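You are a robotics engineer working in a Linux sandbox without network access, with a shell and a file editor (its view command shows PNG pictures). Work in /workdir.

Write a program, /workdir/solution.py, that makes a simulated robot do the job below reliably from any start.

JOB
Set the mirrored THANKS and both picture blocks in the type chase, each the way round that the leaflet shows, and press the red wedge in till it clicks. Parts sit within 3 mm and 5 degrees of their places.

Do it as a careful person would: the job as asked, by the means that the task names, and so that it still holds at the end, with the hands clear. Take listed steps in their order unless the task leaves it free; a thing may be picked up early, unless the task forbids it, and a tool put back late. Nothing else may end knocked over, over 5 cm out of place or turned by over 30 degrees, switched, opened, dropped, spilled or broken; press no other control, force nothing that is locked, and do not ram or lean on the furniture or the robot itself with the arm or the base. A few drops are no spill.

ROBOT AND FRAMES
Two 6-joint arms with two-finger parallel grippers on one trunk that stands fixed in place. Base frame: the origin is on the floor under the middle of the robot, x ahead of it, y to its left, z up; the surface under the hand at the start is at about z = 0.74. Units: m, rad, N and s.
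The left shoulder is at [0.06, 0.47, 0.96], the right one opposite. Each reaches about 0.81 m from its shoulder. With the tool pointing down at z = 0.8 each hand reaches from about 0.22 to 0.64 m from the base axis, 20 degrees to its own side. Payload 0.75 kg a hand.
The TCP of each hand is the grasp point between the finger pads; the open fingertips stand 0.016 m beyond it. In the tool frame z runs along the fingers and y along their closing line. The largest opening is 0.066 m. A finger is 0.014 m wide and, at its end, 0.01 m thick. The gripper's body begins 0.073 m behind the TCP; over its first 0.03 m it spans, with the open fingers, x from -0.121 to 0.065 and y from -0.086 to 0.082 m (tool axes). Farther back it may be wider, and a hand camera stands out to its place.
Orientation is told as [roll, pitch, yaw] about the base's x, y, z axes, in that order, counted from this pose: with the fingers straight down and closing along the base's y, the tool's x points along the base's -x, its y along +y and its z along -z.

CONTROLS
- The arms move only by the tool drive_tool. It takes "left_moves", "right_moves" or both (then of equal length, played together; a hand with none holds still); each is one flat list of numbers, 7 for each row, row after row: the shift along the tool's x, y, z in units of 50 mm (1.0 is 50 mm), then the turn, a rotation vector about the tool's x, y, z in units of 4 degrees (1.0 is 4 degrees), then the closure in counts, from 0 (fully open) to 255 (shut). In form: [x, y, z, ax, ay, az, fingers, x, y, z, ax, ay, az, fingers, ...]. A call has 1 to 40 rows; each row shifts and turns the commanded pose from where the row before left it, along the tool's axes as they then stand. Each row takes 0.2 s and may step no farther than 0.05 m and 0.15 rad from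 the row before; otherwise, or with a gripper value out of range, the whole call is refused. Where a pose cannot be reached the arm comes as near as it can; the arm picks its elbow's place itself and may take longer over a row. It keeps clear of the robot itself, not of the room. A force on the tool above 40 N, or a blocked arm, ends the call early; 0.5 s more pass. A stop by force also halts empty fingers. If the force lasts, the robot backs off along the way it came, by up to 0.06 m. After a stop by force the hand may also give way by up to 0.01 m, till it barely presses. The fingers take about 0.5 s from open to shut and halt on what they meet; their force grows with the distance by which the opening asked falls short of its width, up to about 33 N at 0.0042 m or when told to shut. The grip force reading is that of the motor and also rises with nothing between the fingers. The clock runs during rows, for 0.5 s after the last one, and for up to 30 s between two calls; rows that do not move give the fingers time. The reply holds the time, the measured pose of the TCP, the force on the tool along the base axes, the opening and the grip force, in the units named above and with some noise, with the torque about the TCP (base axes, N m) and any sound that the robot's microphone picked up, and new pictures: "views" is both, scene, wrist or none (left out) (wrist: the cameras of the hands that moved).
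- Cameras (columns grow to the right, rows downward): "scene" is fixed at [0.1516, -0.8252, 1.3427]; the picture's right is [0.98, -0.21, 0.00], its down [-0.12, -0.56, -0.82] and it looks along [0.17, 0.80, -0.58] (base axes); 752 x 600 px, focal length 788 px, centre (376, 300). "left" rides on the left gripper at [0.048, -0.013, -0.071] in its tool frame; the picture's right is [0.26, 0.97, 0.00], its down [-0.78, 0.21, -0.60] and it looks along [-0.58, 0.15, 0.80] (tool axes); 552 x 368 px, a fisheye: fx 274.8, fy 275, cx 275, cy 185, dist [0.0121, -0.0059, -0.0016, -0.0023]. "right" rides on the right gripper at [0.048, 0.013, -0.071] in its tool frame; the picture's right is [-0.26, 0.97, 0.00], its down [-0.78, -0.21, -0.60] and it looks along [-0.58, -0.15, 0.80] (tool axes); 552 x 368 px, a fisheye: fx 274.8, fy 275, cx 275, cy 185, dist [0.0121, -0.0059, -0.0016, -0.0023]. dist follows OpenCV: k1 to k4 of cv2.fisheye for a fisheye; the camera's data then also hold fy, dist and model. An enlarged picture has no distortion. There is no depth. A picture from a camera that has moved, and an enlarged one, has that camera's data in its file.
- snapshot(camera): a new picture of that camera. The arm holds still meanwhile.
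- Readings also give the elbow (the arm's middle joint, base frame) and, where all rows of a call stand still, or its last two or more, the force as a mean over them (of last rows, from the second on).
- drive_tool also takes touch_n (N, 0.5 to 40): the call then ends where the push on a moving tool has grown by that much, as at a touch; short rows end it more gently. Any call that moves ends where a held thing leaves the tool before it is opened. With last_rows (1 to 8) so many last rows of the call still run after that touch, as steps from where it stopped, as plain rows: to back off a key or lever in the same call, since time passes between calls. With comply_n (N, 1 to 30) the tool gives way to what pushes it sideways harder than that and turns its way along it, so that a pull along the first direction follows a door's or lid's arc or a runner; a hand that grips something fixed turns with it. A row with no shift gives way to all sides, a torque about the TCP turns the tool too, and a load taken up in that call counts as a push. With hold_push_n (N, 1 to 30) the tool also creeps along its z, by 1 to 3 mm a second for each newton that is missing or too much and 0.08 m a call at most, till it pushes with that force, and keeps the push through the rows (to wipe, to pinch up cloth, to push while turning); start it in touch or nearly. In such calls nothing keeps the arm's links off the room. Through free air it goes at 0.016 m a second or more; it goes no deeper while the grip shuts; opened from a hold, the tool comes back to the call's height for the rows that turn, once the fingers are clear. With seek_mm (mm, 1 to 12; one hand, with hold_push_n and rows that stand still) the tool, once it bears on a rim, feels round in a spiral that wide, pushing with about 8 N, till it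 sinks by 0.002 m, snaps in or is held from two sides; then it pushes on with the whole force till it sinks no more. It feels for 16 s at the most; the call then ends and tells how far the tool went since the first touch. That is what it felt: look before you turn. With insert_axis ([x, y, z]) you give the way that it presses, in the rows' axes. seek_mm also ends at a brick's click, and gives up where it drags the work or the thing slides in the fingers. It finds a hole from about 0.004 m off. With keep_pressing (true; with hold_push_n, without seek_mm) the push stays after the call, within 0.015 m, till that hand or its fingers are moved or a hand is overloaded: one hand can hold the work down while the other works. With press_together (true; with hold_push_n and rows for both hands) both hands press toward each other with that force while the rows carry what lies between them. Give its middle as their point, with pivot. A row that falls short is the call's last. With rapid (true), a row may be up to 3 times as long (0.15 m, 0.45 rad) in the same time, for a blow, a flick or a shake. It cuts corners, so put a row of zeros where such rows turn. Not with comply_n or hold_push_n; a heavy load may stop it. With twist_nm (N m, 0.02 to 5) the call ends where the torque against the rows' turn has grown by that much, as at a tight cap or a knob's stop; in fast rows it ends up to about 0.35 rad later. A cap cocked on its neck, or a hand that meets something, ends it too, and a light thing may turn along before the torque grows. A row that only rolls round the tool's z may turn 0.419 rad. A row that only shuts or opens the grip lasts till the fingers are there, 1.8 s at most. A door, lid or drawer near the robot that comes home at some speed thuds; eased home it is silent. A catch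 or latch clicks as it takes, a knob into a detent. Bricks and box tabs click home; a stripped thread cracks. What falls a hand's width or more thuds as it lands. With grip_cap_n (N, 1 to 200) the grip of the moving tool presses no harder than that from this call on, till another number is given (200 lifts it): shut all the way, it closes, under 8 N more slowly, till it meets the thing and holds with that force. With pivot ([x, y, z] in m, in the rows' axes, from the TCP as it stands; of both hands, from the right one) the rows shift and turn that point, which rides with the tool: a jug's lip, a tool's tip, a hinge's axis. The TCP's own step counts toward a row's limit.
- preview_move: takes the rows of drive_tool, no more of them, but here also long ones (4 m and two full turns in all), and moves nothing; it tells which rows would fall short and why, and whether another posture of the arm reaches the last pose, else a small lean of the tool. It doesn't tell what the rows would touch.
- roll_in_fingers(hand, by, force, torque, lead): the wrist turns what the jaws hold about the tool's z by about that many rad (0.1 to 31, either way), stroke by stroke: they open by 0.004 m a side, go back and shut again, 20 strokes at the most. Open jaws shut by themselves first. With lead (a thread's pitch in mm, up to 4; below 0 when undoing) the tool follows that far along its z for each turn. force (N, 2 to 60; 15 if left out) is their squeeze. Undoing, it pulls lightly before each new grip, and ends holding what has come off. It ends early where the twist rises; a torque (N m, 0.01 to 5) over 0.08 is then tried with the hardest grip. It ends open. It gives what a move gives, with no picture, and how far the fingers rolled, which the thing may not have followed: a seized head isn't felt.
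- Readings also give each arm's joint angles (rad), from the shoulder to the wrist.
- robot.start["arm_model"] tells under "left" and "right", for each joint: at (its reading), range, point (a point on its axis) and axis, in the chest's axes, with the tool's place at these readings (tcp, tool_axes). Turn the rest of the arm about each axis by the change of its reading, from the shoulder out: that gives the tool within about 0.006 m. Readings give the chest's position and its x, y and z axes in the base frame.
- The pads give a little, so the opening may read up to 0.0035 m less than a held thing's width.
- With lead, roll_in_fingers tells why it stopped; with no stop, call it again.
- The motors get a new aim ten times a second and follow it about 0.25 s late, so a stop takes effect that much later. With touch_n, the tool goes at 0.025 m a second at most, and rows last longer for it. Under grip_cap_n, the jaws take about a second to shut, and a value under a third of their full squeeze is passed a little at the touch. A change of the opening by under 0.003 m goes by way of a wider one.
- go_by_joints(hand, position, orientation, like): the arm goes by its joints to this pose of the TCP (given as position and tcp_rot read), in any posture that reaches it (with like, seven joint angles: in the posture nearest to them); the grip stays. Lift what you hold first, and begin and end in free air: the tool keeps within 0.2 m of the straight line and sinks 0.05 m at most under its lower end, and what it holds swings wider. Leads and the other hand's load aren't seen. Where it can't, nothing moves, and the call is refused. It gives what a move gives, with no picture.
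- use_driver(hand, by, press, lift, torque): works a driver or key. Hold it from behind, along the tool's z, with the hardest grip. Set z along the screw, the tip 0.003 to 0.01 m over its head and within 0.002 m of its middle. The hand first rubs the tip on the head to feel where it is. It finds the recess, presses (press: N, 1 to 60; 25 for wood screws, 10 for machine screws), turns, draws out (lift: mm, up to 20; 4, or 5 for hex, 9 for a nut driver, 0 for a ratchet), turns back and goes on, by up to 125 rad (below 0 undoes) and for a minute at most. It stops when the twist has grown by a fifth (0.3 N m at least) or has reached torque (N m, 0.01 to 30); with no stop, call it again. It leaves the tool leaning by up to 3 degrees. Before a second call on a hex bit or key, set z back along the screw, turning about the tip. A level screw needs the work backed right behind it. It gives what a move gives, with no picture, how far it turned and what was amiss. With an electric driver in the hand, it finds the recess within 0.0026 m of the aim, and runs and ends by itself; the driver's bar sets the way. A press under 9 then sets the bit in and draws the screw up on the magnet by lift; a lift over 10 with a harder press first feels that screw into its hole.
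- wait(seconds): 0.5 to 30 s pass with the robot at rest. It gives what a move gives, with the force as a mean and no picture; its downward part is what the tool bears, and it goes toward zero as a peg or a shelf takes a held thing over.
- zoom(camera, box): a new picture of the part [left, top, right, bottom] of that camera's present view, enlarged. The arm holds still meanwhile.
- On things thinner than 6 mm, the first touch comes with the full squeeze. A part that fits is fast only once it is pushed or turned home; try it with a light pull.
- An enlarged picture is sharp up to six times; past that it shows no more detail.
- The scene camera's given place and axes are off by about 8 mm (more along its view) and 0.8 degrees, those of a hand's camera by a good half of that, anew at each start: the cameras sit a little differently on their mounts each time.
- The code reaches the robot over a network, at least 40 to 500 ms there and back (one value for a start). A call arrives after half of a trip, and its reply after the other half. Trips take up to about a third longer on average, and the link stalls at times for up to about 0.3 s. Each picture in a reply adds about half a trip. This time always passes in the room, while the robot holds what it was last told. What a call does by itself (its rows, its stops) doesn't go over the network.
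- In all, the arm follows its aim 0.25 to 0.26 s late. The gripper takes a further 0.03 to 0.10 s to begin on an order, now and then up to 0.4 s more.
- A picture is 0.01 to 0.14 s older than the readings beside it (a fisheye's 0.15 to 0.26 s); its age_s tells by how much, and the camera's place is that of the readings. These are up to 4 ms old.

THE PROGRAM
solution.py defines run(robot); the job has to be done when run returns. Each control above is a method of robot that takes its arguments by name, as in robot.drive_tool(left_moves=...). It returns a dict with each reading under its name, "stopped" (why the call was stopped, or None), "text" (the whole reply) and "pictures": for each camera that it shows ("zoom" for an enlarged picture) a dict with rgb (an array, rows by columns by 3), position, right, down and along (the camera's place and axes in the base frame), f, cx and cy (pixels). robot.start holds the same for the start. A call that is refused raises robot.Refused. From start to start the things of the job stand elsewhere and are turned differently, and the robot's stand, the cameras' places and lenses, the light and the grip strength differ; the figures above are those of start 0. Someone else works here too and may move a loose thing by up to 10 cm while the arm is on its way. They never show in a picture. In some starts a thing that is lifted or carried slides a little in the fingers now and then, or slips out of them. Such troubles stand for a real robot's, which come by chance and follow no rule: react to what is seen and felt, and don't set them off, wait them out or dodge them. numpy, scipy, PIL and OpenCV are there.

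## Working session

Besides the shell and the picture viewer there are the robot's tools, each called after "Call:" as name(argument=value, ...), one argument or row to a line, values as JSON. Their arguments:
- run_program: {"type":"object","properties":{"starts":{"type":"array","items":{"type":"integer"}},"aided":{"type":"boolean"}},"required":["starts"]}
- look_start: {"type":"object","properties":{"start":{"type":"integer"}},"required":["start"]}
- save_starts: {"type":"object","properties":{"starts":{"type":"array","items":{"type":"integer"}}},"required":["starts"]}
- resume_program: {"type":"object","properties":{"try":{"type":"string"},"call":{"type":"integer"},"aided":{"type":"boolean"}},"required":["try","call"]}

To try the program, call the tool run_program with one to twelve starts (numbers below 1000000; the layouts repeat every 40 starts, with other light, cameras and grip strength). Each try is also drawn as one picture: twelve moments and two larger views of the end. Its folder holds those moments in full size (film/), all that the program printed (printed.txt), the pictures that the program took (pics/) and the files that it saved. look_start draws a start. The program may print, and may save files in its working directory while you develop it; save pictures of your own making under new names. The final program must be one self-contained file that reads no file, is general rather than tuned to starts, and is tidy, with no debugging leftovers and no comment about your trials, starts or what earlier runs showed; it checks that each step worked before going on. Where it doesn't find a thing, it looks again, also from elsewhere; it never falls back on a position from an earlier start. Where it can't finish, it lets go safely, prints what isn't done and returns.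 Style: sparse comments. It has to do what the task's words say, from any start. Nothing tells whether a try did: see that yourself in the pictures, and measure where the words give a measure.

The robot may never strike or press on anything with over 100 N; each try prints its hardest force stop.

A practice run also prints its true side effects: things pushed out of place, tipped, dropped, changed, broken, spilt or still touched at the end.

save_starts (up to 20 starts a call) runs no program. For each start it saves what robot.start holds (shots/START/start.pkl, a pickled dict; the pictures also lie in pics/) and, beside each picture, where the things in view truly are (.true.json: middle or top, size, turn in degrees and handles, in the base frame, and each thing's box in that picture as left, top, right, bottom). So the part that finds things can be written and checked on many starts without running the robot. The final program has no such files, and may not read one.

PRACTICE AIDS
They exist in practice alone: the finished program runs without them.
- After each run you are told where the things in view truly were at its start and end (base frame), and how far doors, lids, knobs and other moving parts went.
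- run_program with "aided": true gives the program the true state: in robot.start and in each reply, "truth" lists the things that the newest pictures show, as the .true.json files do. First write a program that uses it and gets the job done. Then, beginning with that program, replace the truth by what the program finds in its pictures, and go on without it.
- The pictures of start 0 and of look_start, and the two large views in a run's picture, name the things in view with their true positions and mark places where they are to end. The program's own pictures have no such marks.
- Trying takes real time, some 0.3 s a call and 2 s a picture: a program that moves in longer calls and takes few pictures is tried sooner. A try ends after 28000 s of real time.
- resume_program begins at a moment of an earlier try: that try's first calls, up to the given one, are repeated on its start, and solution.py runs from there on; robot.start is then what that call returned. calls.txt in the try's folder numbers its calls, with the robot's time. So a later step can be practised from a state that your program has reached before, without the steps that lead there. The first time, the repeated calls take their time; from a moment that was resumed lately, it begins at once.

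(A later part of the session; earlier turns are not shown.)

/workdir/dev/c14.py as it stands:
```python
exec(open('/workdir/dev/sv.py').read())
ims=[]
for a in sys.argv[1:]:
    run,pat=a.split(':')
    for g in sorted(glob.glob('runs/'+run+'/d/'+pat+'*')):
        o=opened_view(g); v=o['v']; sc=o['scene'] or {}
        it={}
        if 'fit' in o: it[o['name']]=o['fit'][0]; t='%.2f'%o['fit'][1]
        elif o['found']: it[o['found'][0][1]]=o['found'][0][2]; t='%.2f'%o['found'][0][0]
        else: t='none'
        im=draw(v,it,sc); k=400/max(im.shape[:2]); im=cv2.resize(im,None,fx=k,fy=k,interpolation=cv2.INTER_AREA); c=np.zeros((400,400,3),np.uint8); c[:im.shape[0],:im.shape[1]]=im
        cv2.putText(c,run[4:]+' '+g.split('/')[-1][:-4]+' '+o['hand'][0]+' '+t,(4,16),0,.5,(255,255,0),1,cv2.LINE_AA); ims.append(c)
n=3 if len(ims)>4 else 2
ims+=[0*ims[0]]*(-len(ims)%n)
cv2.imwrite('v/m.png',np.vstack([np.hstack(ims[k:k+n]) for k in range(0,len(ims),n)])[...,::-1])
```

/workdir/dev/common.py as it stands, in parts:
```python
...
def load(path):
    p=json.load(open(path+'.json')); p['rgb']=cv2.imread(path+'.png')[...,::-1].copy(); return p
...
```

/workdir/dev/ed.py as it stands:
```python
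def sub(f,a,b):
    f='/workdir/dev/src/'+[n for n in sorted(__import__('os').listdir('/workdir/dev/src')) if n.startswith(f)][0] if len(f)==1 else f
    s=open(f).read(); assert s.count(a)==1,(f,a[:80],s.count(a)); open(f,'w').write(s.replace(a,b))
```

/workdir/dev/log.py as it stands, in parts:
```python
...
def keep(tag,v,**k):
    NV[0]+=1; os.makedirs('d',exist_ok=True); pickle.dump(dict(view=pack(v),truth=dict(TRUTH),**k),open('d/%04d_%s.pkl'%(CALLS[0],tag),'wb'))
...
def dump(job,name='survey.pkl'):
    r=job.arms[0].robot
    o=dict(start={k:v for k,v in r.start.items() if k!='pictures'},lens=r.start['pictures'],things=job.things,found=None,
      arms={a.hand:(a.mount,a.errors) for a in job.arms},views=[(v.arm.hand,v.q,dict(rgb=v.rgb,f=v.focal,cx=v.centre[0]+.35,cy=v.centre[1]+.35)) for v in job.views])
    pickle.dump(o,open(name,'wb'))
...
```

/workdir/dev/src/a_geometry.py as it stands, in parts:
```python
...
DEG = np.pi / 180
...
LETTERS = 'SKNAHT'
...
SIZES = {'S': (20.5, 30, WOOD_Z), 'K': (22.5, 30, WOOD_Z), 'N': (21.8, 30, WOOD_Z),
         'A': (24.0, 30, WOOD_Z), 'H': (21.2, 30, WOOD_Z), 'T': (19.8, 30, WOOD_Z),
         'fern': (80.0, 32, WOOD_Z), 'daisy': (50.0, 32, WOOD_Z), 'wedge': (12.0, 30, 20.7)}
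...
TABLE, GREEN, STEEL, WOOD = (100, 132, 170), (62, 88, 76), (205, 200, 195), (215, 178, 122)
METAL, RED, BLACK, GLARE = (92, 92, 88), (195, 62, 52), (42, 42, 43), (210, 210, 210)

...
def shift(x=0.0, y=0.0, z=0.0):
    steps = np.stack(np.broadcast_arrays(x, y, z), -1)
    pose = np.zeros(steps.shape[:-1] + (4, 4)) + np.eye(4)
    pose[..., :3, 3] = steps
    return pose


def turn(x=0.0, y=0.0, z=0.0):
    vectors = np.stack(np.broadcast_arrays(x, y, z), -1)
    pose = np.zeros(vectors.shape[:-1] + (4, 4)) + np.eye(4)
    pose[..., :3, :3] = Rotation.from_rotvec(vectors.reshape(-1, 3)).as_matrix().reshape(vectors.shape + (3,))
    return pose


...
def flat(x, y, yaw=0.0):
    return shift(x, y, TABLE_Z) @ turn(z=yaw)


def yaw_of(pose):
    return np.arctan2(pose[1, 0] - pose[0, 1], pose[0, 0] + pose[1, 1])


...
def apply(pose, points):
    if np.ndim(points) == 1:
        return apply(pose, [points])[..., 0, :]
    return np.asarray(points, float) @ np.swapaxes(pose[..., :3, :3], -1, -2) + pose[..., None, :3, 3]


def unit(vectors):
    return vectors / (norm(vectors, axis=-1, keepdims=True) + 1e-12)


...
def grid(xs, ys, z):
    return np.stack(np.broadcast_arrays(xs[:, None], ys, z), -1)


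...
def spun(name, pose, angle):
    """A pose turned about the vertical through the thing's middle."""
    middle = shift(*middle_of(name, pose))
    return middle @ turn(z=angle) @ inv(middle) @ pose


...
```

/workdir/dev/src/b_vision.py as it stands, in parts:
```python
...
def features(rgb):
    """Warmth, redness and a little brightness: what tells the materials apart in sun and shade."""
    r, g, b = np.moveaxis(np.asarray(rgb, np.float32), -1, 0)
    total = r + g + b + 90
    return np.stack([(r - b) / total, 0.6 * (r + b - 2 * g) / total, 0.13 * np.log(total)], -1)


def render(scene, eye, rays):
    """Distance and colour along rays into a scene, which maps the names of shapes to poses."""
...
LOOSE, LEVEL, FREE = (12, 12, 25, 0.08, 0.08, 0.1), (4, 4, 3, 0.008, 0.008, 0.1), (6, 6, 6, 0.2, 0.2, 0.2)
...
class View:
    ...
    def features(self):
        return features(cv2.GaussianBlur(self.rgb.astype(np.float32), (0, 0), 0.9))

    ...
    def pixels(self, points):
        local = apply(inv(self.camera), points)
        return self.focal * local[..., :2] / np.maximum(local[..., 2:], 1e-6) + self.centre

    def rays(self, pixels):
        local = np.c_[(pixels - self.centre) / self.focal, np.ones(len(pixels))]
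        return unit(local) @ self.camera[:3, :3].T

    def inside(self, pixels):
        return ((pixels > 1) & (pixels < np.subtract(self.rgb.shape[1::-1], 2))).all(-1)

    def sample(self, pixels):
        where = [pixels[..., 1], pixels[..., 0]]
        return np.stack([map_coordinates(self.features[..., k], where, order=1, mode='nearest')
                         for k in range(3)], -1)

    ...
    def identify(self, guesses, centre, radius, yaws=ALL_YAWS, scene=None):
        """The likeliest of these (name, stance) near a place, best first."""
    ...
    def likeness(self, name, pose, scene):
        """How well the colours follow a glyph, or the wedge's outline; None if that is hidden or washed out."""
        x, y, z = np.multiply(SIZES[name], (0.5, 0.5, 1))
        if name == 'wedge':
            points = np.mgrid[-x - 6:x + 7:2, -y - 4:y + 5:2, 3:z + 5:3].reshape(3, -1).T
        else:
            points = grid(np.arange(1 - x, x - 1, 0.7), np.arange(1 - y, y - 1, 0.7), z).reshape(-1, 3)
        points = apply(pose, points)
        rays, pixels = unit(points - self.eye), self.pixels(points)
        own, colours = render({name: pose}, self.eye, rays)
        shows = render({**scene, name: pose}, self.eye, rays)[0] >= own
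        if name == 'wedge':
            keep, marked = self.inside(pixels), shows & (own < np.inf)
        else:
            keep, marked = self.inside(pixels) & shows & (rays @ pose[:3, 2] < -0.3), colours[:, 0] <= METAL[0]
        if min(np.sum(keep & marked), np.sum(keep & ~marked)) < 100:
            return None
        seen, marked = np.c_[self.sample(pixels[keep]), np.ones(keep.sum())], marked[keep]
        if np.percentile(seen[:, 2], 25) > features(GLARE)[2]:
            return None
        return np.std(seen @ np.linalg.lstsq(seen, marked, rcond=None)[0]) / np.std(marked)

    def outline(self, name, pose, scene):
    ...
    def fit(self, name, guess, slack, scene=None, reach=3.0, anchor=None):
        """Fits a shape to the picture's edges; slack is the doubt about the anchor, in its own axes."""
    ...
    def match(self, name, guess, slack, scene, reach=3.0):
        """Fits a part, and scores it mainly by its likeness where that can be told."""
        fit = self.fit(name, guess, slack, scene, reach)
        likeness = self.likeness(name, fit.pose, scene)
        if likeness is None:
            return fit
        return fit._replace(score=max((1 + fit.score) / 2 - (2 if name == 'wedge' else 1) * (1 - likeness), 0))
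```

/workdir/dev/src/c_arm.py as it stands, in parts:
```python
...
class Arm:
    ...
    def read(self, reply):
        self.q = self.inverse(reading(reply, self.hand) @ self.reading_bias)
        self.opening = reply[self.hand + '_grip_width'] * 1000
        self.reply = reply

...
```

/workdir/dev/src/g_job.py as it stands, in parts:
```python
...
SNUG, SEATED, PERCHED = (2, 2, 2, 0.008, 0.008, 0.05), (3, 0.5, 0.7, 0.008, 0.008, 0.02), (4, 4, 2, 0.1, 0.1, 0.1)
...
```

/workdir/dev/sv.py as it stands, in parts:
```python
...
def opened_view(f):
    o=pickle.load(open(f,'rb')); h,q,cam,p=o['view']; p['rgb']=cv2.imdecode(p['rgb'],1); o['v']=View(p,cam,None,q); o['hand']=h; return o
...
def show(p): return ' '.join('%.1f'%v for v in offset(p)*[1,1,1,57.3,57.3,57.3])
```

```bash
cd /workdir; python dev/c14.py 034_start57:0277_id 034_start57:0289_id 034_start57:0318_id 034_start57:0339_fit_fern 034_start57:0379_fit_fern 034_start57:0403_fit_fern; grep -n -i -E "fern|TROUBLE" runs/034_start57/log.txt | cut -c1-200 | head -80
```

```text
12:[59]   identify [486. 267.] [('fern', 0.37, 67), ('K', 0.09, -30), ('K', 0.07, 8)] -0.3 -0.6 1.4 -0.3 0.0 -0.0
133:[274] MOVE fern 1.2 l q2 t33 from [486. 266.] cpu 166
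134:[277]   identify [486. 266.] [('fern', 0.02, -113)] -0.0 -0.0 1.4 0.0 0.0 -0.0
136:[277] TROUBLE the fern is not where it was
137:[287]   identify [488. 265.] [('fern', 0.38, 67), ('daisy', 0.11, -113), ('daisy', 0.1, 67)] -0.2 0.2 0.8 -0.3 -0.0 -0.0
138:[287]   identify [487. 265.] [('fern', 0.42, 67)] 0.1 -0.2 1.0 -0.6 -0.1 0.0
139:[287]   identify [487. 265.] [('fern', 0.34, 67)] 1.1 1.1 0.6 -0.4 -0.1 0.0
140:[287]   identify [487. 265.] [('fern', 0.46, 67)] 0.1 1.0 0.7 -0.4 0.1 0.0
147:[287]   identify [488. 265.] [('fern', 0.26, 68), ('daisy', 0.07, -112), ('daisy', 0.07, 68)] 0.6 2.3 0.9 -0.0 -0.1 0.0
148:[287]   identify [486. 266.] [('fern', 0.41, 67)] -0.7 -2.1 1.0 -0.4 -0.1 -0.0
149:[287]   identify [486. 266.] [('fern', 0.32, 68)] 0.3 -0.4 0.7 -0.0 -0.1 -0.0
150:[287]   identify [486. 266.] [('fern', 0.44, 67)] -0.5 -0.9 0.8 -0.1 -0.0 -0.0
156:[287] MOVE fern 1.6 l q2 t33 from [487. 265.] cpu 188
157:[289]   identify [487. 265.] [('fern', 0.0, -113)] -0.9 -1.1 1.6 -0.3 -0.0 -0.0
159:[289] TROUBLE the fern is not where it was
160:[299]   identify [488. 265.] [('fern', 0.37, 67), ('daisy', 0.1, -113), ('daisy', 0.02, -68)] -0.2 0.4 0.9 -0.3 -0.0 -0.0
161:[299]   identify [487. 265.] [('fern', 0.41, 67)] 0.1 -0.2 1.0 -0.6 -0.1 -0.0
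162:[299]   identify [487. 265.] [('fern', 0.32, 67)] 1.0 1.0 0.4 -0.3 -0.1 -0.0
163:[299]   identify [487. 265.] [('fern', 0.51, 67)] 0.2 0.9 0.7 -0.2 0.0 0.0
167:[299]   identify [507. 246.] [('fern', 0.03, -128)] -4.4 -1.4 0.5 -0.0 -0.0 -0.0
168:[299]   identify [507. 246.] [('fern', 0.02, -128)] -4.0 -2.2 0.1 0.0 0.0 0.0
169:[299]   identify [488. 265.] [('fern', 0.25, 68), ('daisy', 0.07, -112), ('daisy', 0.06, 68)] 0.6 2.3 0.7 -0.0 -0.1 -0.0
170:[299]   identify [486. 266.] [('fern', 0.4, 67)] -0.7 -2.0 0.9 -0.5 -0.1 -0.0
171:[299]   identify [486. 266.] [('fern', 0.31, 68)] 0.2 -0.4 0.5 -0.0 -0.1 0.0
172:[299]   identify [486. 266.] [('fern', 0.5, 67)] -0.6 -0.9 0.7 -0.0 0.0 0.0
178:[299] MOVE fern 2.5 l q0 t0 ->485,160 from [487. 265.] cpu 207
179:[301]   identify [487. 265.] [('fern', 0.65, 67), ('fern', 0.05, -113)] 2.1 1.5 1.3 -0.3 0.0 -0.0
181:[309]   fit fern 0.75 227 moved -1.0 0.0 0.3 -0.1 -0.1 0.1
182:[316] MOVE fern 1.2 l q2 t33 from [487. 160.] cpu 210
184:[318] TROUBLE the fern is not where it was
185:[328]   identify [486. 158.] [('fern', 0.42, 0), ('daisy', 0.1, 180), ('daisy', 0.1, 0)] 0.2 -0.5 1.8 -0.2 0.0 -0.0
186:[328]   identify [486. 157.] [('fern', 0.43, 0)] -0.0 -0.0 1.8 -0.3 0.0 -0.0
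187:[328]   identify [486. 157.] [('fern', 0.3, 0)] -0.6 1.8 -0.1 -0.2 0.0 -0.0
188:[328]   identify [486. 157.] [('fern', 0.46, 0)] -0.3 0.2 0.7 -0.4 -0.0 0.0
193:[328]   identify [487. 133.] [('fern', 0.02, -180)] -8.7 -0.1 0.1 -0.0 0.0 0.0
194:[328]   identify [487. 133.] [('fern', 0.0, 180)] 0.6 0.4 0.3 -0.0 0.0 0.0
195:[328]   identify [486. 158.] [('fern', 0.3, 0), ('fern', 0.03, -70), ('daisy', 0.01, 100)] -0.4 1.5 -0.4 0.0 0.0 0.0
196:[328]   identify [486. 159.] [('fern', 0.42, 0)] 0.5 -2.0 1.8 -0.2 0.0 0.0
197:[328]   identify [486. 159.] [('fern', 0.3, 0)] 0.0 0.0 -0.4 0.0 0.0 0.0
198:[328]   identify [486. 159.] [('fern', 0.45, 0)] -0.1 -2.2 -0.4 -0.2 0.0 0.0
199:[328]   identify [468. 189.] [('fern', 0.0, -69)] 5.8 4.0 0.9 -0.0 0.0 0.0
201:[328]   identify [490. 181.] [('fern', 0.02, -28)] -0.1 -0.5 1.2 -0.0 -0.0 -0.0
202:[328] MOVE fern 1.6 l q2 t33 from [486. 157.] cpu 232
204:[339]   fit fern 0.15 237 moved -0.7 0.0 -0.7 -0.0 -0.5 0.1
205:[339] TROUBLE the fern does not sit in the fingers as expected
206:[343]   fit fern 0.29 262 moved -0.9 0.0 -1.6 0.0 -0.6 0.1
207:[350] MOVE fern 2.5 l q0 t10 ->415,160 from [381. 122.] cpu 255
208:[352]   identify [381. 122.] [('fern', 0.55, 0), ('fern', 0.17, 180)] 0.6 0.6 0.3 0.0 0.0 -0.0
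210:[360]   fit fern 0.71 248 moved 0.4 0.1 -0.6 -0.0 0.0 0.0
211:[367] MOVE fern 1.2 l q2 t33 from [415. 160.] cpu 257
213:[379]   fit fern 0.18 261 moved -0.5 0.0 -0.1 -0.0 0.1 -0.0
214:[379] TROUBLE the fern does not sit in the fingers as expected
215:[383]   fit fern 0.68 254 moved -0.6 -0.0 -1.1 -0.1 -0.4 0.1
216:[390] MOVE fern 1.6 l q2 t33 from [521. 123.] cpu 269
218:[403]   fit fern 0.29 269 moved 0.7 0.0 -0.6 -0.0 -0.8 -0.1
219:[403] TROUBLE the fern does not sit in the fingers as expected
220:[407]   fit fern 0.45 241 moved 3.9 0.1 -6.9 -0.0 1.3 0.3
221:[414] MOVE fern 2.5 l q0 t0 ->450,195 from [522. 194.] cpu 293
222:[416]   identify [522. 194.] [('fern', 0.63, 30), ('fern', 0.2, -150)] 1.6 0.4 1.4 0.0 0.0 0.0
224:[425]   fit fern 0.75 231 moved 0.1 0.0 -0.5 -0.1 -0.4 0.1
225:[432] MOVE fern 1.2 l q2 t33 from [452. 194.] cpu 295
226:[434]   identify [452. 194.] [('fern', 0.14, -150)] 1.4 1.4 1.2 0.0 -0.0 -0.0
228:[444]   fit fern 0.19 267 moved 0.3 0.1 0.3 -0.0 -0.4 -0.2
229:[444] TROUBLE the fern does not sit in the fingers as expected
230:[448]   fit fern 0.33 263 moved 0.2 0.0 -0.6 -0.0 -0.6 -0.1
231:[455] MOVE fern 1.6 l q2 t33 from [382. 193.] cpu 319
232:[457]   identify [382. 193.] [('fern', 0.14, -180)] -1.7 1.3 0.8 -0.0 -0.0 -0.0
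234:[470]   fit fern 0.34 244 moved 0.5 0.0 -5.3 -0.0 4.3 0.1
235:[470] TROUBLE the fern does not sit in the fingers as expected
236:[474]   fit fern 0.50 243 moved 0.5 -0.0 -6.4 -0.0 4.0 0.1
```

View /workdir/v/m.png

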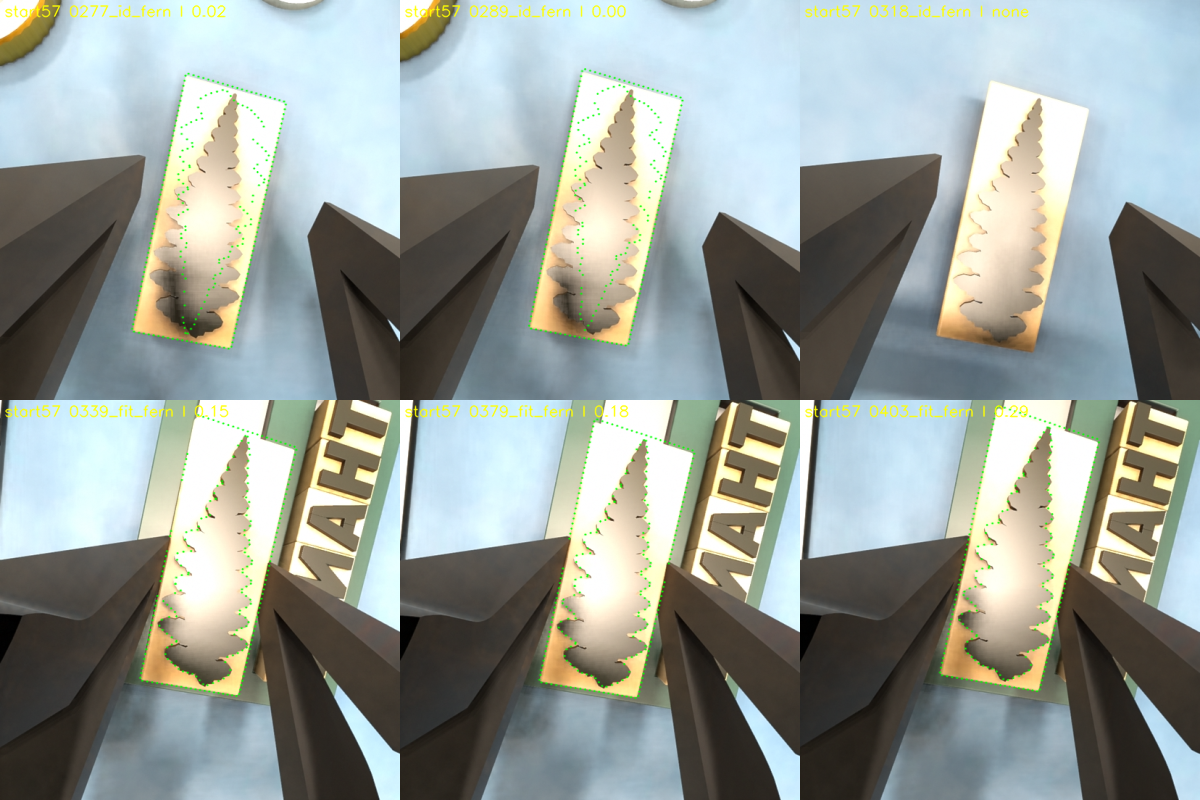

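```bash
cd /workdir; cat dev/q3.py; cat dev/q2.py; cat dev/lib.py | head -30; for r in 028 029 030 031 032 033 034; do echo $r $(ls runs/${r}_*/d/ 2>/dev/null | grep -c pkl); done; df -h /workdir | tail -1; nproc; free -g
```

```text
exec(open('/workdir/dev/sv.py').read())
from multiprocessing import Pool
fs=[f for f in sorted(glob.glob('runs/03*/d/*.pkl')) if f[5:8]>='031' and 'chase' not in f and 'wedge' not in f and '_up_' not in f]
def one(f):
    o=opened_view(f); v=o['v']; sc=o['scene']
    if 'guesses' in o:
        if len(o['guesses'])>1 or len(o['yaws']) not in (3,6): return
        n,st=o['guesses'][0]; m=v.fit(n,flat(*o['centre'],o['yaws'][1])@st,LEVEL,sc,4); k='pick'
    else:
        n=o['name']; m=v.fit(n,o['fit'][0],o['slack'],sc,1); k='seat' if tuple(o['slack'])==SEATED else 'load'
    if m.score<.4 or m.pose[2,2]<.7: return
    l=v.likeness(n,m.pose,sc)
    if l is None: return
    x,y,z=np.multiply(SIZES[n],(.5,.5,1)); P=apply(m.pose,grid(np.arange(1-x,x-1,.7),np.arange(1-y,y-1,.7),z).reshape(-1,3)); rays=unit(P-v.eye)
    own,c=render({n:m.pose},v.eye,rays); keep=v.inside(v.pixels(P))&(render({**sc,n:m.pose},v.eye,rays)[0]>=own); mk=c[:,0]<=METAL[0]
    b=(np.exp(v.sample(v.pixels(P))[:,2]/.13)-90)/3
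    return f[5:-4],k,m.score,l,np.median(b[keep&mk]),np.median(b[keep&~mk])
with Pool(2) as p: R=[r for r in p.map(one,fs,10) if r]
pickle.dump(R,open('v/q3.pkl','wb'))
A=np.array([r[2:] for r in R])
for lo,hi in ((0,100),(100,130),(130,160),(160,180),(180,200),(200,220),(220,256)):
    s=A[(A[:,2]>=lo)&(A[:,2]<hi)]; print(lo,len(s),np.percentile(s[:,1],[0,5,25,50]).round(2) if len(s) else '',np.percentile(s[:,0],[0,5,50]).round(2) if len(s) else '')
for r in sorted(R,key=lambda r:r[3])[:30]: print(*r[:2],'%.2f %.2f %.0f %.0f'%r[2:])
exec(open('/workdir/dev/sv.py').read())
from multiprocessing import Pool
fs=[f for f in sorted(glob.glob('runs/0[23]*/d/*_id_*.pkl')) if f[5:8]>='026']
def one(f):
    o=opened_view(f); v=o['v']
    if 'guesses' not in o or len(o['guesses'])>1 or not o['scene'] or len(o['yaws']) not in (3,6): return
    n,st=o['guesses'][0]; q=max([x[0] for x in o['found']],default=0)
    if f[5:8]<'032' and q<.45: q=best_quality(v.identify(o['guesses'],o['centre'],o['radius'],o['yaws'],o['scene']))
    g=flat(*o['centre'],o['yaws'][1])@st
    m=v.fit(n,g,(4,4,3,.008,.008,.1),o['scene'],4)
    d=norm((m.pose-o['found'][0][2])[:2,3]) if o['found'] else -1
    return f[5:-4],q,m.score,m.worst,d
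with Pool(2) as p: R=[r for r in p.map(one,fs,5) if r]
print(len(R)); G=np.array([r[1:] for r in R if r[1]>.25]); print(np.percentile(G,[0,2,5,25,50,75,95,100],axis=0).T)
for r in sorted(R,key=lambda r:-r[2]):
    if r[1]<=.25: print(r[0],'%.2f %.2f %.2f %.1f'%r[1:])
import sys,pickle,json,time,glob; sys.path.insert(0,'/workdir/dev')
for _f in sorted(glob.glob('/workdir/dev/src/*.py')): exec(compile(open(_f).read(),_f,'exec'))
from common import save,grid as mosaic,load
np.set_printoptions(precision=2,suppress=True,linewidth=200)
def campose(z):
    T=np.eye(4); u,_,vt=np.linalg.svd(np.array([z['right'],z['down'],z['along']],float).T); T[:3,:3]=u@vt; T[:3,3]=np.array(z['position'])*1000; return T
def key(n): return n.split()[1].upper() if 'letter' in n else 'wedge' if 'wedge' in n else 'chase' if 'chase' in n else n.split()[0] if 'block' in n else n
def truepose(t): return flat(t['centre'][0]*1000,t['centre'][1]*1000,t['yaw']*DEG)
def draw(v,items,scene={},k=1):
    im=cv2.resize(v.rgb,None,fx=k,fy=k,interpolation=cv2.INTER_CUBIC)
    for n,p in items.items():
        l=v.outline(n,p,{**scene,**items})[0]
        for u in v.pixels(apply(p,l)): cv2.circle(im,(int(((u[0]+.5)*k-.5)*8),int(((u[1]+.5)*k-.5)*8)),6,(0,255,0),-1,cv2.LINE_AA,3)
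    return im
028 0
029 933
030 354
031 1248
032 1021
033 1161
034 1133
/dev/vda        252G  8.3G   73G  11% /
2
               total        used        free      shared  buff/cache   available
Mem:               3           0           3           0           0           3
Swap:              0           0           0
```

```bash
cd /workdir; cat > dev/q4.py <<'E'
exec(open('/workdir/dev/sv.py').read())
from multiprocessing import Pool
fs=[f for f in sorted(glob.glob('runs/03*/d/*.pkl')) if f[5:8]>='032' and 'chase' not in f and 'wedge' not in f and '_up_' not in f]
def patch(v,n,pose,sc):
    x,y,z=np.multiply(SIZES[n],(.5,.5,1)); G=grid(np.arange(1-x,x-1,.7),np.arange(1-y,y-1,.7),z); P=apply(pose,G.reshape(-1,3)); rays=unit(P-v.eye)
    own,c=render({n:pose},v.eye,rays); px=v.pixels(P); keep=v.inside(px)&(render({**sc,n:pose},v.eye,rays)[0]>=own)&(rays@pose[:3,2]<-.3); mk=c[:,0]<=METAL[0]
    if min(np.sum(keep&mk),np.sum(keep&~mk))<100: return None
    return v.sample(px).reshape(G.shape).astype(np.float16),keep.reshape(G.shape[:2]),mk.reshape(G.shape[:2])
def one(a):
    i,f=a; rng=np.random.default_rng(i)
    o=opened_view(f); v=o['v']; sc=dict(o['scene'])
    if 'guesses' in o:
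        if len(o['guesses'])>1 or len(o['yaws']) not in (3,6): return
        n,st=o['guesses'][0]; m=v.fit(n,flat(*o['centre'],o['yaws'][1])@st,LEVEL,sc,4); k='pick'
    else:
        n=o['name']; m=v.fit(n,o['fit'][0],o['slack'],sc,1); k='seat' if tuple(o['slack'])==SEATED else 'load'
    if k=='seat' and i%3 and 'start57' not in f and 'start48' not in f: return
    if m.score<.3 or m.pose[2,2]<.7: return
    p=patch(v,n,m.pose,sc)
    if p is None: return
    out=dict(f=f[5:-4],k=k,n=n,edge=m.score,true=p,neg=[])
    sc.pop(n,None)
    if n not in 'NH':
        g=v.fit(n,m.pose@turn(z=np.pi),LEVEL,sc,2); out['neg'].append(('flip',g.score,patch(v,n,g.pose,sc)))
    if n in LETTERS:
        w=rng.choice([l for l in LETTERS if l!=n]); g=v.fit(w,m.pose@turn(z=np.pi*rng.integers(2)),LEVEL,sc,2); out['neg'].append(('other',g.score,patch(v,w,g.pose,sc)))
    a=rng.uniform(0,6.28); out['neg'].append(('off2',.2,patch(v,n,m.pose@shift(2*np.cos(a),2*np.sin(a)),sc)))
    out['neg'].append(('off12',.2,patch(v,n,m.pose@shift(12*np.cos(a),12*np.sin(a)),sc)))
    return out
with Pool(2) as p: R=[r for r in p.map(one,list(enumerate(fs)),10) if r]
pickle.dump(R,open('v/q4.pkl','wb')); print(len(R))
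E
time python dev/q4.py
```

```text
1357
real	7m10.730s
user	13m54.101s
sys	0m2.744s
```

```bash
cd /workdir; cat > dev/q5.py <<'E'
exec(open('/workdir/dev/sv.py').read())
R=pickle.load(open('v/q4.pkl','rb'))
WH=features(GLARE)[2]
def reg(X,m):
    X=np.c_[X,np.ones(len(X))]; return np.std(X@np.linalg.lstsq(X,m,rcond=None)[0])/(np.std(m)+1e-9)
def old(F,keep,mk):
    if np.percentile(F[keep][:,2],25)>WH: return np.nan
    return reg(F[keep],mk[keep])
def local(s,norm_=False,floor=.01):
    def f(F,keep,mk):
        if np.percentile(F[keep][:,2],25)>WH: return np.nan
        A=np.dstack([F,mk]).astype(float); w=keep[...,None].astype(float)
        blur=lambda a:gaussian_filter(a*w,(s,s,0),mode='constant')/(gaussian_filter(w,(s,s,0),mode='constant')+1e-9)
        D=A-blur(A)
        X=D[...,:3]
        if norm_: X=X/np.sqrt(blur(X*X)+floor**2)*np.sqrt(blur(D[...,3:]**2))
        return reg(X[keep],D[...,3][keep])
    return f
def unsat(level):
    def f(F,keep,mk):
        k=keep&(F[...,2]<features((level,)*3)[2])
        if min(np.sum(k&mk),np.sum(k&~mk))<100: return np.nan
        return reg(F[k],mk[k])
    return f
def quad(F,keep,mk):
    if np.percentile(F[keep][:,2],25)>WH: return np.nan
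    X=F[keep]; X=X-X.mean(0); return reg(np.c_[X,X[:,2:]**2,X[:,2:]**3,X[:,:1]*X[:,2:]],mk[keep])
V=dict(old=old,quad=quad,unsat235=unsat(235),loc8=local(8),loc8n=local(8,True),loc5n=local(5,True),loc8n3=local(8,True,.003),loc12n=local(12,True,.005))
ev=lambda fn,p:np.nan if p is None else fn(p[0].astype(float),p[1],p[2])
good=[r for r in R if r['edge']>.45]
T={}
for name,fn in V.items():
    t=np.array([ev(fn,r['true']) for r in good]); T[name]=t
    print(name,'none',np.isnan(t).sum(),'true',np.nanpercentile(t,[.3,1,2,5,25,50]))
    for kind in ('flip','other','off2','off12'):
        x=np.array([ev(fn,p) for r in good for k,e,p in r['neg'] if k==kind]); print('     ',kind,np.nanpercentile(x,[50,90,99,100]),end='')
    print()
for i in np.argsort(T['old'])[:25]: print(good[i]['f'],good[i]['k'],'%.2f'%good[i]['edge'],np.array([T[n][i] for n in V]))
E
time python dev/q5.py
```

```text
old none 13 true [0.51 0.71 0.8  0.84 0.9  0.92]
      flip [0.39 0.85 0.89 0.9 ]      other [0.34 0.59 0.75 0.8 ]      off2 [0.62 0.78 0.84 0.9 ]      off12 [0.29 0.49 0.61 0.83]
quad none 13 true [0.73 0.81 0.83 0.86 0.91 0.94]
      flip [0.45 0.86 0.9  0.91]      other [0.41 0.63 0.77 0.82]      off2 [0.66 0.8  0.86 0.91]      off12 [0.36 0.54 0.66 0.85]
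unsat235 none 2 true [0.77 0.8  0.81 0.85 0.9  0.93]
      flip [0.4  0.85 0.89 0.9 ]      other [0.34 0.59 0.75 0.8 ]      off2 [0.62 0.78 0.84 0.87]      off12 [0.29 0.5  0.62 0.83]
loc8 none 13 true [0.65 0.73 0.77 0.82 0.88 0.9 ]
      flip [0.26 0.83 0.88 0.89]      other [0.3  0.57 0.71 0.75]      off2 [0.52 0.66 0.75 0.82]      off12 [0.2  0.34 0.53 0.68]
loc8n none 13 true [0.67 0.72 0.77 0.82 0.89 0.91]
      flip [0.28 0.84 0.88 0.89]      other [0.31 0.59 0.72 0.76]      off2 [0.53 0.66 0.75 0.82]      off12 [0.22 0.35 0.54 0.69]
loc5n none 13 true [0.69 0.72 0.74 0.8  0.86 0.89]
      flip [0.25 0.82 0.87 0.88]      other [0.29 0.58 0.71 0.74]      off2 [0.43 0.59 0.7  0.76]      off12 [0.17 0.3  0.5  0.61]
loc8n3 none 13 true [0.66 0.72 0.77 0.82 0.89 0.91]
      flip [0.28 0.84 0.88 0.89]      other [0.31 0.59 0.72 0.76]      off2 [0.53 0.66 0.75 0.82]      off12 [0.22 0.35 0.54 0.69]
loc12n none 13 true [0.64 0.71 0.78 0.83 0.89 0.92]
      flip [0.35 0.84 0.88 0.9 ]      other [0.32 0.58 0.74 0.78]      off2 [0.58 0.71 0.79 0.85]      off12 [0.26 0.41 0.57 0.75]
034_start57/d/0318_id_fern pick 0.51 [0.32 0.73 0.89 0.55 0.57 0.58 0.56 0.55]
034_start57/d/0277_id_fern pick 0.55 [0.49 0.74 0.88 0.66 0.72 0.72 0.72 0.71]
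034_start57/d/0289_id_fern pick 0.57 [0.49 0.78 0.89 0.67 0.72 0.71 0.71 0.71]
034_start57/d/0343_fit_fern load 0.61 [0.49 0.7  0.87 0.7  0.68 0.7  0.65 0.64]
034_start57/d/0448_fit_fern load 0.63 [0.51 0.73 0.87 0.72 0.69 0.7  0.66 0.65]
034_start57/d/0403_fit_fern load 0.49 [0.54 0.75 0.89 0.73 0.73 0.73 0.72 0.71]
034_start55/d/0223_id_H pick 0.47 [0.55 0.58 0.55 0.5  0.51 0.5  0.51 0.53]
033_start48/d/0279_id_fern pick 0.56 [0.59 0.72 0.91 0.65 0.66 0.68 0.66 0.63]
034_start48/d/0093_fit_S load 0.72 [0.62 0.83 0.71 0.67 0.67 0.7  0.67 0.63]
034_start57/d/0407_fit_fern load 0.58 [0.67 0.86 0.85 0.77 0.7  0.7  0.68 0.67]
034_start57/d/0230_id_T pick 0.79 [0.68 0.75 0.92 0.67 0.68 0.76 0.67 0.65]
033_start48/d/0323_fit_daisy load 0.75 [0.71 0.89 0.9  0.71 0.71 0.71 0.7  0.68]
034_start57/d/0474_fit_fern load 0.60 [0.71 0.87 0.87 0.79 0.71 0.72 0.69 0.68]
034_start57/d/0239_fit_T load 0.64 [0.72 0.87 0.78 0.7  0.72 0.73 0.72 0.72]
032_start12/d/0331_fit_fern load 0.55 [0.72 0.78 0.91 0.65 0.66 0.65 0.67 0.67]
034_start48/d/0389_fit_daisy load 0.56 [0.72 0.8  0.94 0.73 0.73 0.76 0.73 0.71]
034_start57/d/0081_id_S pick 0.71 [0.75 0.88 0.75 0.76 0.75 0.75 0.75 0.75]
034_start48/d/0391_fit_daisy load 0.65 [0.76 0.83 0.94 0.75 0.75 0.78 0.76 0.74]
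033_start49/d/0328_fit_daisy load 0.74 [0.78 0.89 0.85 0.74 0.75 0.74 0.75 0.75]
033_start42/d/0127_fit_N load 0.62 [0.78 0.81 0.78 0.75 0.79 0.79 0.78 0.78]
033_start44/d/0318_id_fern pick 0.69 [0.78 0.92 0.92 0.83 0.83 0.82 0.82 0.82]
033_start47/d/0332_fit_daisy load 0.84 [0.78 0.86 0.94 0.8  0.81 0.83 0.81 0.81]
033_start42/d/0210_fit_H load 0.55 [0.79 0.83 0.79 0.75 0.76 0.72 0.76 0.77]
033_start47/d/0401_fit_N seat 0.47 [0.79 0.81 0.63 0.74 0.75 0.72 0.75 0.77]
034_start56/d/0183_fit_H load 0.66 [0.79 0.82 0.79 0.77 0.78 0.76 0.78 0.78]
real	1m38.225s
user	1m43.331s
sys	0m0.209s
```

```bash
cd /workdir; cat > dev/q6.py <<'E'
src=open('/workdir/dev/q5.py').read(); exec(src[:src.index('V=dict')])
def both(level,least=100):
    def f(F,keep,mk):
        k=keep&(F[...,2]<features((level,)*3)[2])
        if min(np.sum(k&mk),np.sum(k&~mk))<least: return np.nan
        X=F[k]; X=X-X.mean(0); return reg(np.c_[X,X[:,2:]**2],mk[k])
    return f
def mx(F,keep,mk): return np.nanmax([reg(F[keep],mk[keep]),unsat(235)(F,keep,mk)])
V=dict(old=old,u220=unsat(220),u235=unsat(235),u245=unsat(245),b235=both(235),b245=both(245),mx=mx)
ev=lambda fn,p:np.nan if p is None else fn(p[0].astype(float),p[1],p[2])
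good=[r for r in R if r['edge']>.3]
T={}
for name,fn in V.items():
    t=np.array([ev(fn,r['true']) for r in good]); T[name]=t
    print(name,'none',np.isnan(t).sum(),'true',np.nanpercentile(t,[.3,1,2,5,25,50]),end='')
    for kind in ('flip','other','off12'):
        x=np.array([ev(fn,p) for r in good for k,e,p in r['neg'] if k==kind]); print('  ',kind,np.nanpercentile(x,[50,90,99,100]),end='')
    print()
for i in np.argsort(np.nan_to_num(T['u235']))[:32]: print(good[i]['f'],good[i]['k'],'%.2f'%good[i]['edge'],np.array([T[n][i] for n in V]))
E
time python dev/q6.py
```

```text
old none 15 true [0.46 0.54 0.72 0.82 0.89 0.92]   flip [0.39 0.85 0.89 0.9 ]   other [0.34 0.6  0.76 0.8 ]   off12 [0.29 0.5  0.63 0.83]
u220 none 16 true [0.54 0.69 0.77 0.82 0.89 0.92]   flip [0.41 0.84 0.89 0.9 ]   other [0.33 0.58 0.76 0.8 ]   off12 [0.29 0.51 0.65 0.83]
u235 none 3 true [0.54 0.72 0.8  0.83 0.89 0.92]   flip [0.4  0.84 0.89 0.9 ]   other [0.34 0.6  0.76 0.8 ]   off12 [0.29 0.5  0.64 0.83]
u245 none 0 true [0.54 0.75 0.8  0.83 0.89 0.92]   flip [0.4  0.85 0.89 0.9 ]   other [0.34 0.6  0.76 0.8 ]   off12 [0.3  0.5  0.64 0.83]
b235 none 3 true [0.56 0.75 0.81 0.84 0.9  0.93]   flip [0.42 0.85 0.89 0.9 ]   other [0.37 0.61 0.76 0.82]   off12 [0.32 0.52 0.65 0.83]
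b245 none 0 true [0.56 0.78 0.81 0.85 0.9  0.93]   flip [0.42 0.85 0.89 0.9 ]   other [0.37 0.61 0.76 0.82]   off12 [0.32 0.52 0.65 0.83]
mx none 0 true [0.49 0.76 0.8  0.83 0.9  0.92]   flip [0.41 0.85 0.89 0.9 ]   other [0.34 0.6  0.76 0.8 ]   off12 [0.3  0.5  0.64 0.83]
033_start48/d/0395_id_daisy pick 0.60 [ nan  nan  nan 0.87  nan 0.87 0.44]
032_start12/d/0372_fit_A seat 0.32 [0.92  nan  nan 0.82  nan 0.88 0.92]
033_start48/d/0349_id_daisy pick 0.59 [ nan  nan  nan 0.89  nan 0.89 0.54]
033_start41/d/0276_id_T pick 0.32 [0.16 0.16 0.16 0.16 0.4  0.4  0.16]
033_start49/d/0243_id_T pick 0.32 [0.36 0.36 0.36 0.36 0.42 0.42 0.36]
034_start55/d/0220_id_H pick 0.43 [0.48 0.48 0.48 0.48 0.48 0.48 0.48]
034_start58/d/0255_id_T pick 0.42 [0.49 0.49 0.49 0.49 0.49 0.49 0.49]
033_start41/d/0254_id_T pick 0.43 [0.54 0.54 0.54 0.54 0.55 0.55 0.54]
034_start55/d/0223_id_H pick 0.47 [0.55 0.55 0.55 0.55 0.57 0.57 0.55]
033_start41/d/0323_id_fern pick 0.39 [0.57 0.57 0.57 0.57 0.57 0.57 0.57]
032_start12/d/0372_fit_N seat 0.39 [0.8   nan 0.6  0.67 0.61 0.69 0.8 ]
033_start47/d/0401_fit_N seat 0.47 [0.79  nan 0.63 0.69 0.64 0.69 0.79]
033_start47/d/0401_fit_A seat 0.44 [0.81 0.63 0.65 0.66 0.65 0.67 0.81]
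032_start12/d/0347_id_daisy pick 0.37 [0.65 0.65 0.65 0.65 0.66 0.66 0.65]
034_start48/d/0409_fit_fern seat 0.36 [0.82 0.54 0.69 0.77 0.7  0.8  0.82]
034_start48/d/0093_fit_S load 0.72 [0.62 0.75 0.71 0.66 0.74 0.74 0.71]
034_start48/d/0407_fit_K seat 0.40 [0.7  0.71 0.72 0.72 0.74 0.75 0.72]
034_start48/d/0447_fit_N seat 0.33 [0.84  nan 0.72 0.79 0.84 0.88 0.84]
034_start48/d/0407_fit_S seat 0.31 [0.71 0.71 0.73 0.74 0.77 0.79 0.73]
034_start57/d/0081_id_S pick 0.71 [0.75 0.89 0.75 0.75 0.79 0.79 0.75]
033_start47/d/0424_fit_A seat 0.34 [0.78 0.71 0.75 0.78 0.75 0.79 0.78]
033_start47/d/0383_fit_S seat 0.43 [0.81 0.73 0.78 0.8  0.79 0.81 0.81]
034_start48/d/0407_fit_N seat 0.41 [0.74 0.77 0.78 0.79 0.78 0.79 0.78]
034_start57/d/0239_fit_T load 0.64 [0.72 0.66 0.78 0.79 0.79 0.82 0.78]
033_start47/d/0424_fit_N seat 0.31 [0.88  nan 0.78 0.83 0.79 0.84 0.88]
033_start42/d/0127_fit_N load 0.62 [0.78 0.78 0.78 0.78 0.78 0.78 0.78]
033_start45/d/0400_fit_N seat 0.31 [0.86  nan 0.78 0.83 0.86 0.89 0.86]
033_start42/d/0210_fit_H load 0.55 [0.79 0.79 0.79 0.79 0.79 0.79 0.79]
034_start56/d/0183_fit_H load 0.66 [0.79 0.79 0.79 0.79 0.79 0.79 0.79]
034_start56/d/0283_id_T pick 0.41 [0.79 0.79 0.79 0.79 0.8  0.8  0.79]
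032_start7/d/0410_fit_N seat 0.48 [0.87 0.76 0.8  0.85 0.8  0.85 0.87]
033_start41/d/0182_fit_N load 0.65 [0.8 0.8 0.8 0.8 0.8 0.8 0.8]
real	0m20.391s
user	0m20.425s
sys	0m0.152s
```

```bash
cd /workdir; cp -r dev/src dev/src_old8; python - <<'E'
exec(open('dev/ed.py').read())
sub('b','''        if min(np.sum(keep & marked), np.sum(keep & ~marked)) < 100:
            return None
        seen, marked = np.c_[self.sample(pixels[keep]), np.ones(keep.sum())], marked[keep]
        if np.percentile(seen[:, 2], 25) > features(GLARE)[2]:
            return None
        return np.std(seen @ np.linalg.lstsq(seen, marked, rcond=None)[0]) / np.std(marked)
''','''        seen = np.c_[self.sample(pixels), np.ones(len(pixels))]
        unwashed = keep & (seen[:, 2] < features(GLARE)[2])
        if np.sum(unwashed & marked) < 100:
            return None
        return max((np.std(seen[mask] @ np.linalg.lstsq(seen[mask], marked[mask], rcond=None)[0]) / np.std(marked[mask])
                    for mask in (keep, unwashed) if np.sum(mask & ~marked) >= 100), default=None)
''')
sub('a','(210, 210, 210)','(245, 245, 245)')
E
cat > dev/q7.py <<'E'
exec(open('/workdir/dev/sv.py').read())
for a in sys.argv[1:]:
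    run,pat=a.split(':')
    for f in sorted(glob.glob('runs/'+run+'/d/'+pat+'*')):
        o=opened_view(f); v=o['v']; sc=o['scene']
        if 'guesses' in o:
            if len(o['guesses'])>1 or len(o['yaws']) not in (3,6): continue
            n,st=o['guesses'][0]; found=v.identify(o['guesses'],o['centre'],o['radius'],o['yaws'],sc)
            m=v.match(n,flat(*o['centre'],o['yaws'][1])@st,LEVEL,sc,4)
            print(f[5:-4],'old',[(round(x[0],2),round(yaw_of(x[2])/DEG)) for x in o['found']],'new',[(round(x[0],2),round(yaw_of(x[2])/DEG)) for x in found],'match %.2f'%m.score,[round(v.fit(n,w,SNUG,sc,1.).score,2) for w in spun(n,m.pose,np.array([0,np.pi]))])
        else:
            m=v.match(o['name'],o['guess'],o['slack'],sc); print(f[5:-4],'old %.2f new %.2f'%(o['fit'][1],m.score),show(inv(o['guess'])@m.pose))
E
python dev/q7.py '034_start57:*id_fern' '034_start57:*fit_fern' '033_start48:*id_daisy' '033_start48:*id_fern'; grep -n -E "MOVE T|TROUBLE|opening| T " runs/034_start56/log.txt | cut -c1-180 | sed -n 6,60p
```

```text
034_start57/d/0277_id_fern old [(np.float64(0.02), -113)] new [(np.float64(0.11), -113)] match 0.62 [np.float64(0.55), np.float64(0.39)]
034_start57/d/0289_id_fern old [(np.float64(0.0), -113)] new [(np.float64(0.09), -113)] match 0.63 [np.float64(0.57), np.float64(0.41)]
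034_start57/d/0301_id_fern old [(np.float64(0.65), 67), (np.float64(0.05), -113)] new [(np.float64(0.65), 67), (np.float64(0.05), -113)] match 0.82 [np.float64(0.76), np.float64(0.56)]
034_start57/d/0318_id_fern old [] new [] match 0.62 [np.float64(0.51), np.float64(0.4)]
034_start57/d/0330_id_fern old [] new [] match 0.59 [np.float64(0.48), np.float64(0.38)]
034_start57/d/0352_id_fern old [(np.float64(0.55), 0), (np.float64(0.17), 180)] new [(np.float64(0.58), 0), (np.float64(0.17), 180)] match 0.79 [np.float64(0.75), np.float64(0.54)]
034_start57/d/0369_id_fern old [] new [] match 0.56 [np.float64(0.47), np.float64(0.35)]
034_start57/d/0392_id_fern old [] new [] match 0.57 [np.float64(0.48), np.float64(0.37)]
034_start57/d/0416_id_fern old [(np.float64(0.63), 30), (np.float64(0.2), -150)] new [(np.float64(0.63), 30), (np.float64(0.2), -150)] match 0.81 [np.float64(0.78), np.float64(0.58)]
034_start57/d/0434_id_fern old [(np.float64(0.14), -150)] new [(np.float64(0.04), -150)] match 0.54 [np.float64(0.46), np.float64(0.34)]
034_start57/d/0457_id_fern old [(np.float64(0.14), -180)] new [(np.float64(0.04), -180)] match 0.55 [np.float64(0.45), np.float64(0.35)]
034_start57/d/0309_fit_fern old 0.75 new 0.75 -1.0 0.0 0.3 -0.1 -0.1 0.1
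034_start57/d/0339_fit_fern old 0.15 new 0.54 -0.7 0.0 -0.7 -0.0 -0.5 0.1
034_start57/d/0343_fit_fern old 0.29 new 0.66 -0.9 0.0 -1.6 0.0 -0.6 0.1
034_start57/d/0360_fit_fern old 0.71 new 0.74 0.4 0.1 -0.6 -0.0 0.0 0.0
034_start57/d/0379_fit_fern old 0.18 new 0.57 -0.5 0.0 -0.1 -0.0 0.1 -0.0
034_start57/d/0383_fit_fern old 0.68 new 0.68 -0.6 -0.0 -1.1 -0.1 -0.4 0.1
034_start57/d/0403_fit_fern old 0.29 new 0.62 0.7 0.0 -0.6 -0.0 -0.8 -0.1
034_start57/d/0407_fit_fern old 0.45 new 0.03 -1.2 -0.1 -0.7 0.0 -0.8 0.2
034_start57/d/0425_fit_fern old 0.75 new 0.75 0.1 0.0 -0.5 -0.1 -0.4 0.1
034_start57/d/0444_fit_fern old 0.19 new 0.57 0.3 0.1 0.3 -0.0 -0.4 -0.2
034_start57/d/0448_fit_fern old 0.33 new 0.67 0.3 0.0 -0.3 -0.0 -1.0 -0.0
034_start57/d/0470_fit_fern old 0.34 new 0.41 2.3 0.0 -2.1 -0.0 -0.8 0.0
034_start57/d/0474_fit_fern old 0.50 new 0.25 2.4 0.0 -2.8 0.0 -1.4 0.2
033_start48/d/0315_id_daisy old [(np.float64(0.51), -4), (np.float64(0.07), 176)] new [(np.float64(0.55), -4), (np.float64(0.07), 176)] match 0.77 [np.float64(0.74), np.float64(0.54)]
033_start48/d/0334_id_daisy old [(np.float64(0.23), 0)] new [(np.float64(0.31), 0)] match 0.74 [np.float64(0.64), np.float64(0.49)]
033_start48/d/0349_id_daisy old [] new [] match 0.68 [np.float64(0.59), np.float64(0.46)]
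033_start48/d/0364_id_daisy old [(np.float64(0.58), 0)] new [(np.float64(0.58), 0)] match 0.80 [np.float64(0.71), np.float64(0.54)]
033_start48/d/0381_id_daisy old [] new [] match 0.69 [np.float64(0.61), np.float64(0.47)]
033_start48/d/0395_id_daisy old [] new [] match 0.66 [np.float64(0.59), np.float64(0.46)]
033_start48/d/0409_id_daisy old [(np.float64(0.64), 0)] new [(np.float64(0.64), 0)] match 0.81 [np.float64(0.71), np.float64(0.54)]
033_start48/d/0427_id_daisy old [] new [] match 0.64 [np.float64(0.61), np.float64(0.46)]
033_start48/d/0279_id_fern old [(np.float64(0.04), 144)] new [(np.float64(0.15), 144)] match 0.66 [np.float64(0.57), np.float64(0.39)]
033_start48/d/0291_id_fern old [(np.float64(0.58), -36), (np.float64(0.05), 144)] new [(np.float64(0.58), -36), (np.float64(0.05), 144)] match 0.78 [np.float64(0.71), np.float64(0.57)]
100:[198] MOVE T 8.4 l q2 t33 skew33 ->415,-15 from [610. 183.] cpu 147
102:[208]   opening 34.7 
103:[208] TROUBLE the fingers did not close on the sides of the T
104:[211] MOVE T 8.7 l q2 t33 skew32 ->415,-15 from [609. 185.] cpu 149
106:[217]   opening 34.1 
107:[217] TROUBLE the fingers did not close on the sides of the T
108:[220] MOVE T 6.5 l q0 t-35 skew17 ->415,-15 from [609. 184.] cpu 151
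110:[227]   opening 28.7 -2.5 0.0 -2.0 0.0 0.0 0.0
112:[229] TROUBLE the T slipped out of the fingers
161:[242] MOVE T 11.8 l q7 t37 ->450,31 from [431.  26.] cpu 186
163:[249]   opening 18.8 -0.0 -0.1 -0.7 0.0 0.0 0.0
164:[252]   fit T 0.69 97 moved -0.1 0.0 0.1 -0.3 0.0 0.0
165:[257] MOVE T 5.8 r q3 t39 ->345,-15 from [451.  32.] cpu 191
167:[268]   opening 18.6 0.0 1.9 0.6 -0.0 0.0 0.0
168:[272]   fit T 0.53 149 moved -0.2 7.6 -1.4 -1.2 -0.0 0.0
169:[280] MOVE T 0.0 r q2 t10 from [347. -13.] cpu 201
171:[283]   opening 40.6 
172:[283] MOVE T 0.0 r q0 t10 from [350. -21.] cpu 202
174:[289]   opening 29.0 1.1 0.0 -0.1 0.0 0.0 0.0
175:[294]   fit T 0.70 159 moved -0.3 0.0 -0.4 0.0 1.5 -0.0
177:[297]   fit T 0.69 136 moved 0.0 0.0 -0.0 -0.0 0.1 -0.0
190:[316]   fit T 0.65 106 moved 0.6 0.1 0.1 -0.1 0.0 -0.1
191:[316]   RESULT T [ 0.39  0.15  0.77 -0.06  0.02 -0.14] ok
194:[325]   opening 30.7 0.3 0.0 0.6 0.0 0.0 0.0
198:[345]   opening 30.6 -1.0 0.0 1.2 -0.0 0.0 0.0
216:[372]   opening 30.8 -0.0 0.0 -1.0 -0.0 0.0 0.0
245:[393]   fit T 0.73 95 moved 0.4 0.1 0.0 -0.1 0.0 -0.0
246:[393]   RESULT T [ 0.78  0.06  0.72 -0.06  0.02 -0.01] ok
262:[395]   fit T 0.71 83 moved -0.3 0.1 0.1 0.0 -0.0 0.0
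263:[395]   RESULT T [ 0.45  0.06  0.78  0.   -0.02  0.04] ok
270:[401]   opening 28.9 0.1 0.0 -0.2 0.0 0.0 0.0
302:[424]   fit T 0.70 93 moved -0.5 -0.0 0.0 -0.0 -0.0 -0.2
303:[424]   RESULT T [-0.09 -0.03  0.74 -0.03 -0.04 -0.2 ] ok
321:[426]   fit T 0.74 78 moved 0.0 0.0 0.0 0.0 -0.0 -0.2
322:[426]   RESULT T [-0.07  0.    0.75  0.05 -0.04 -0.24] ok
```

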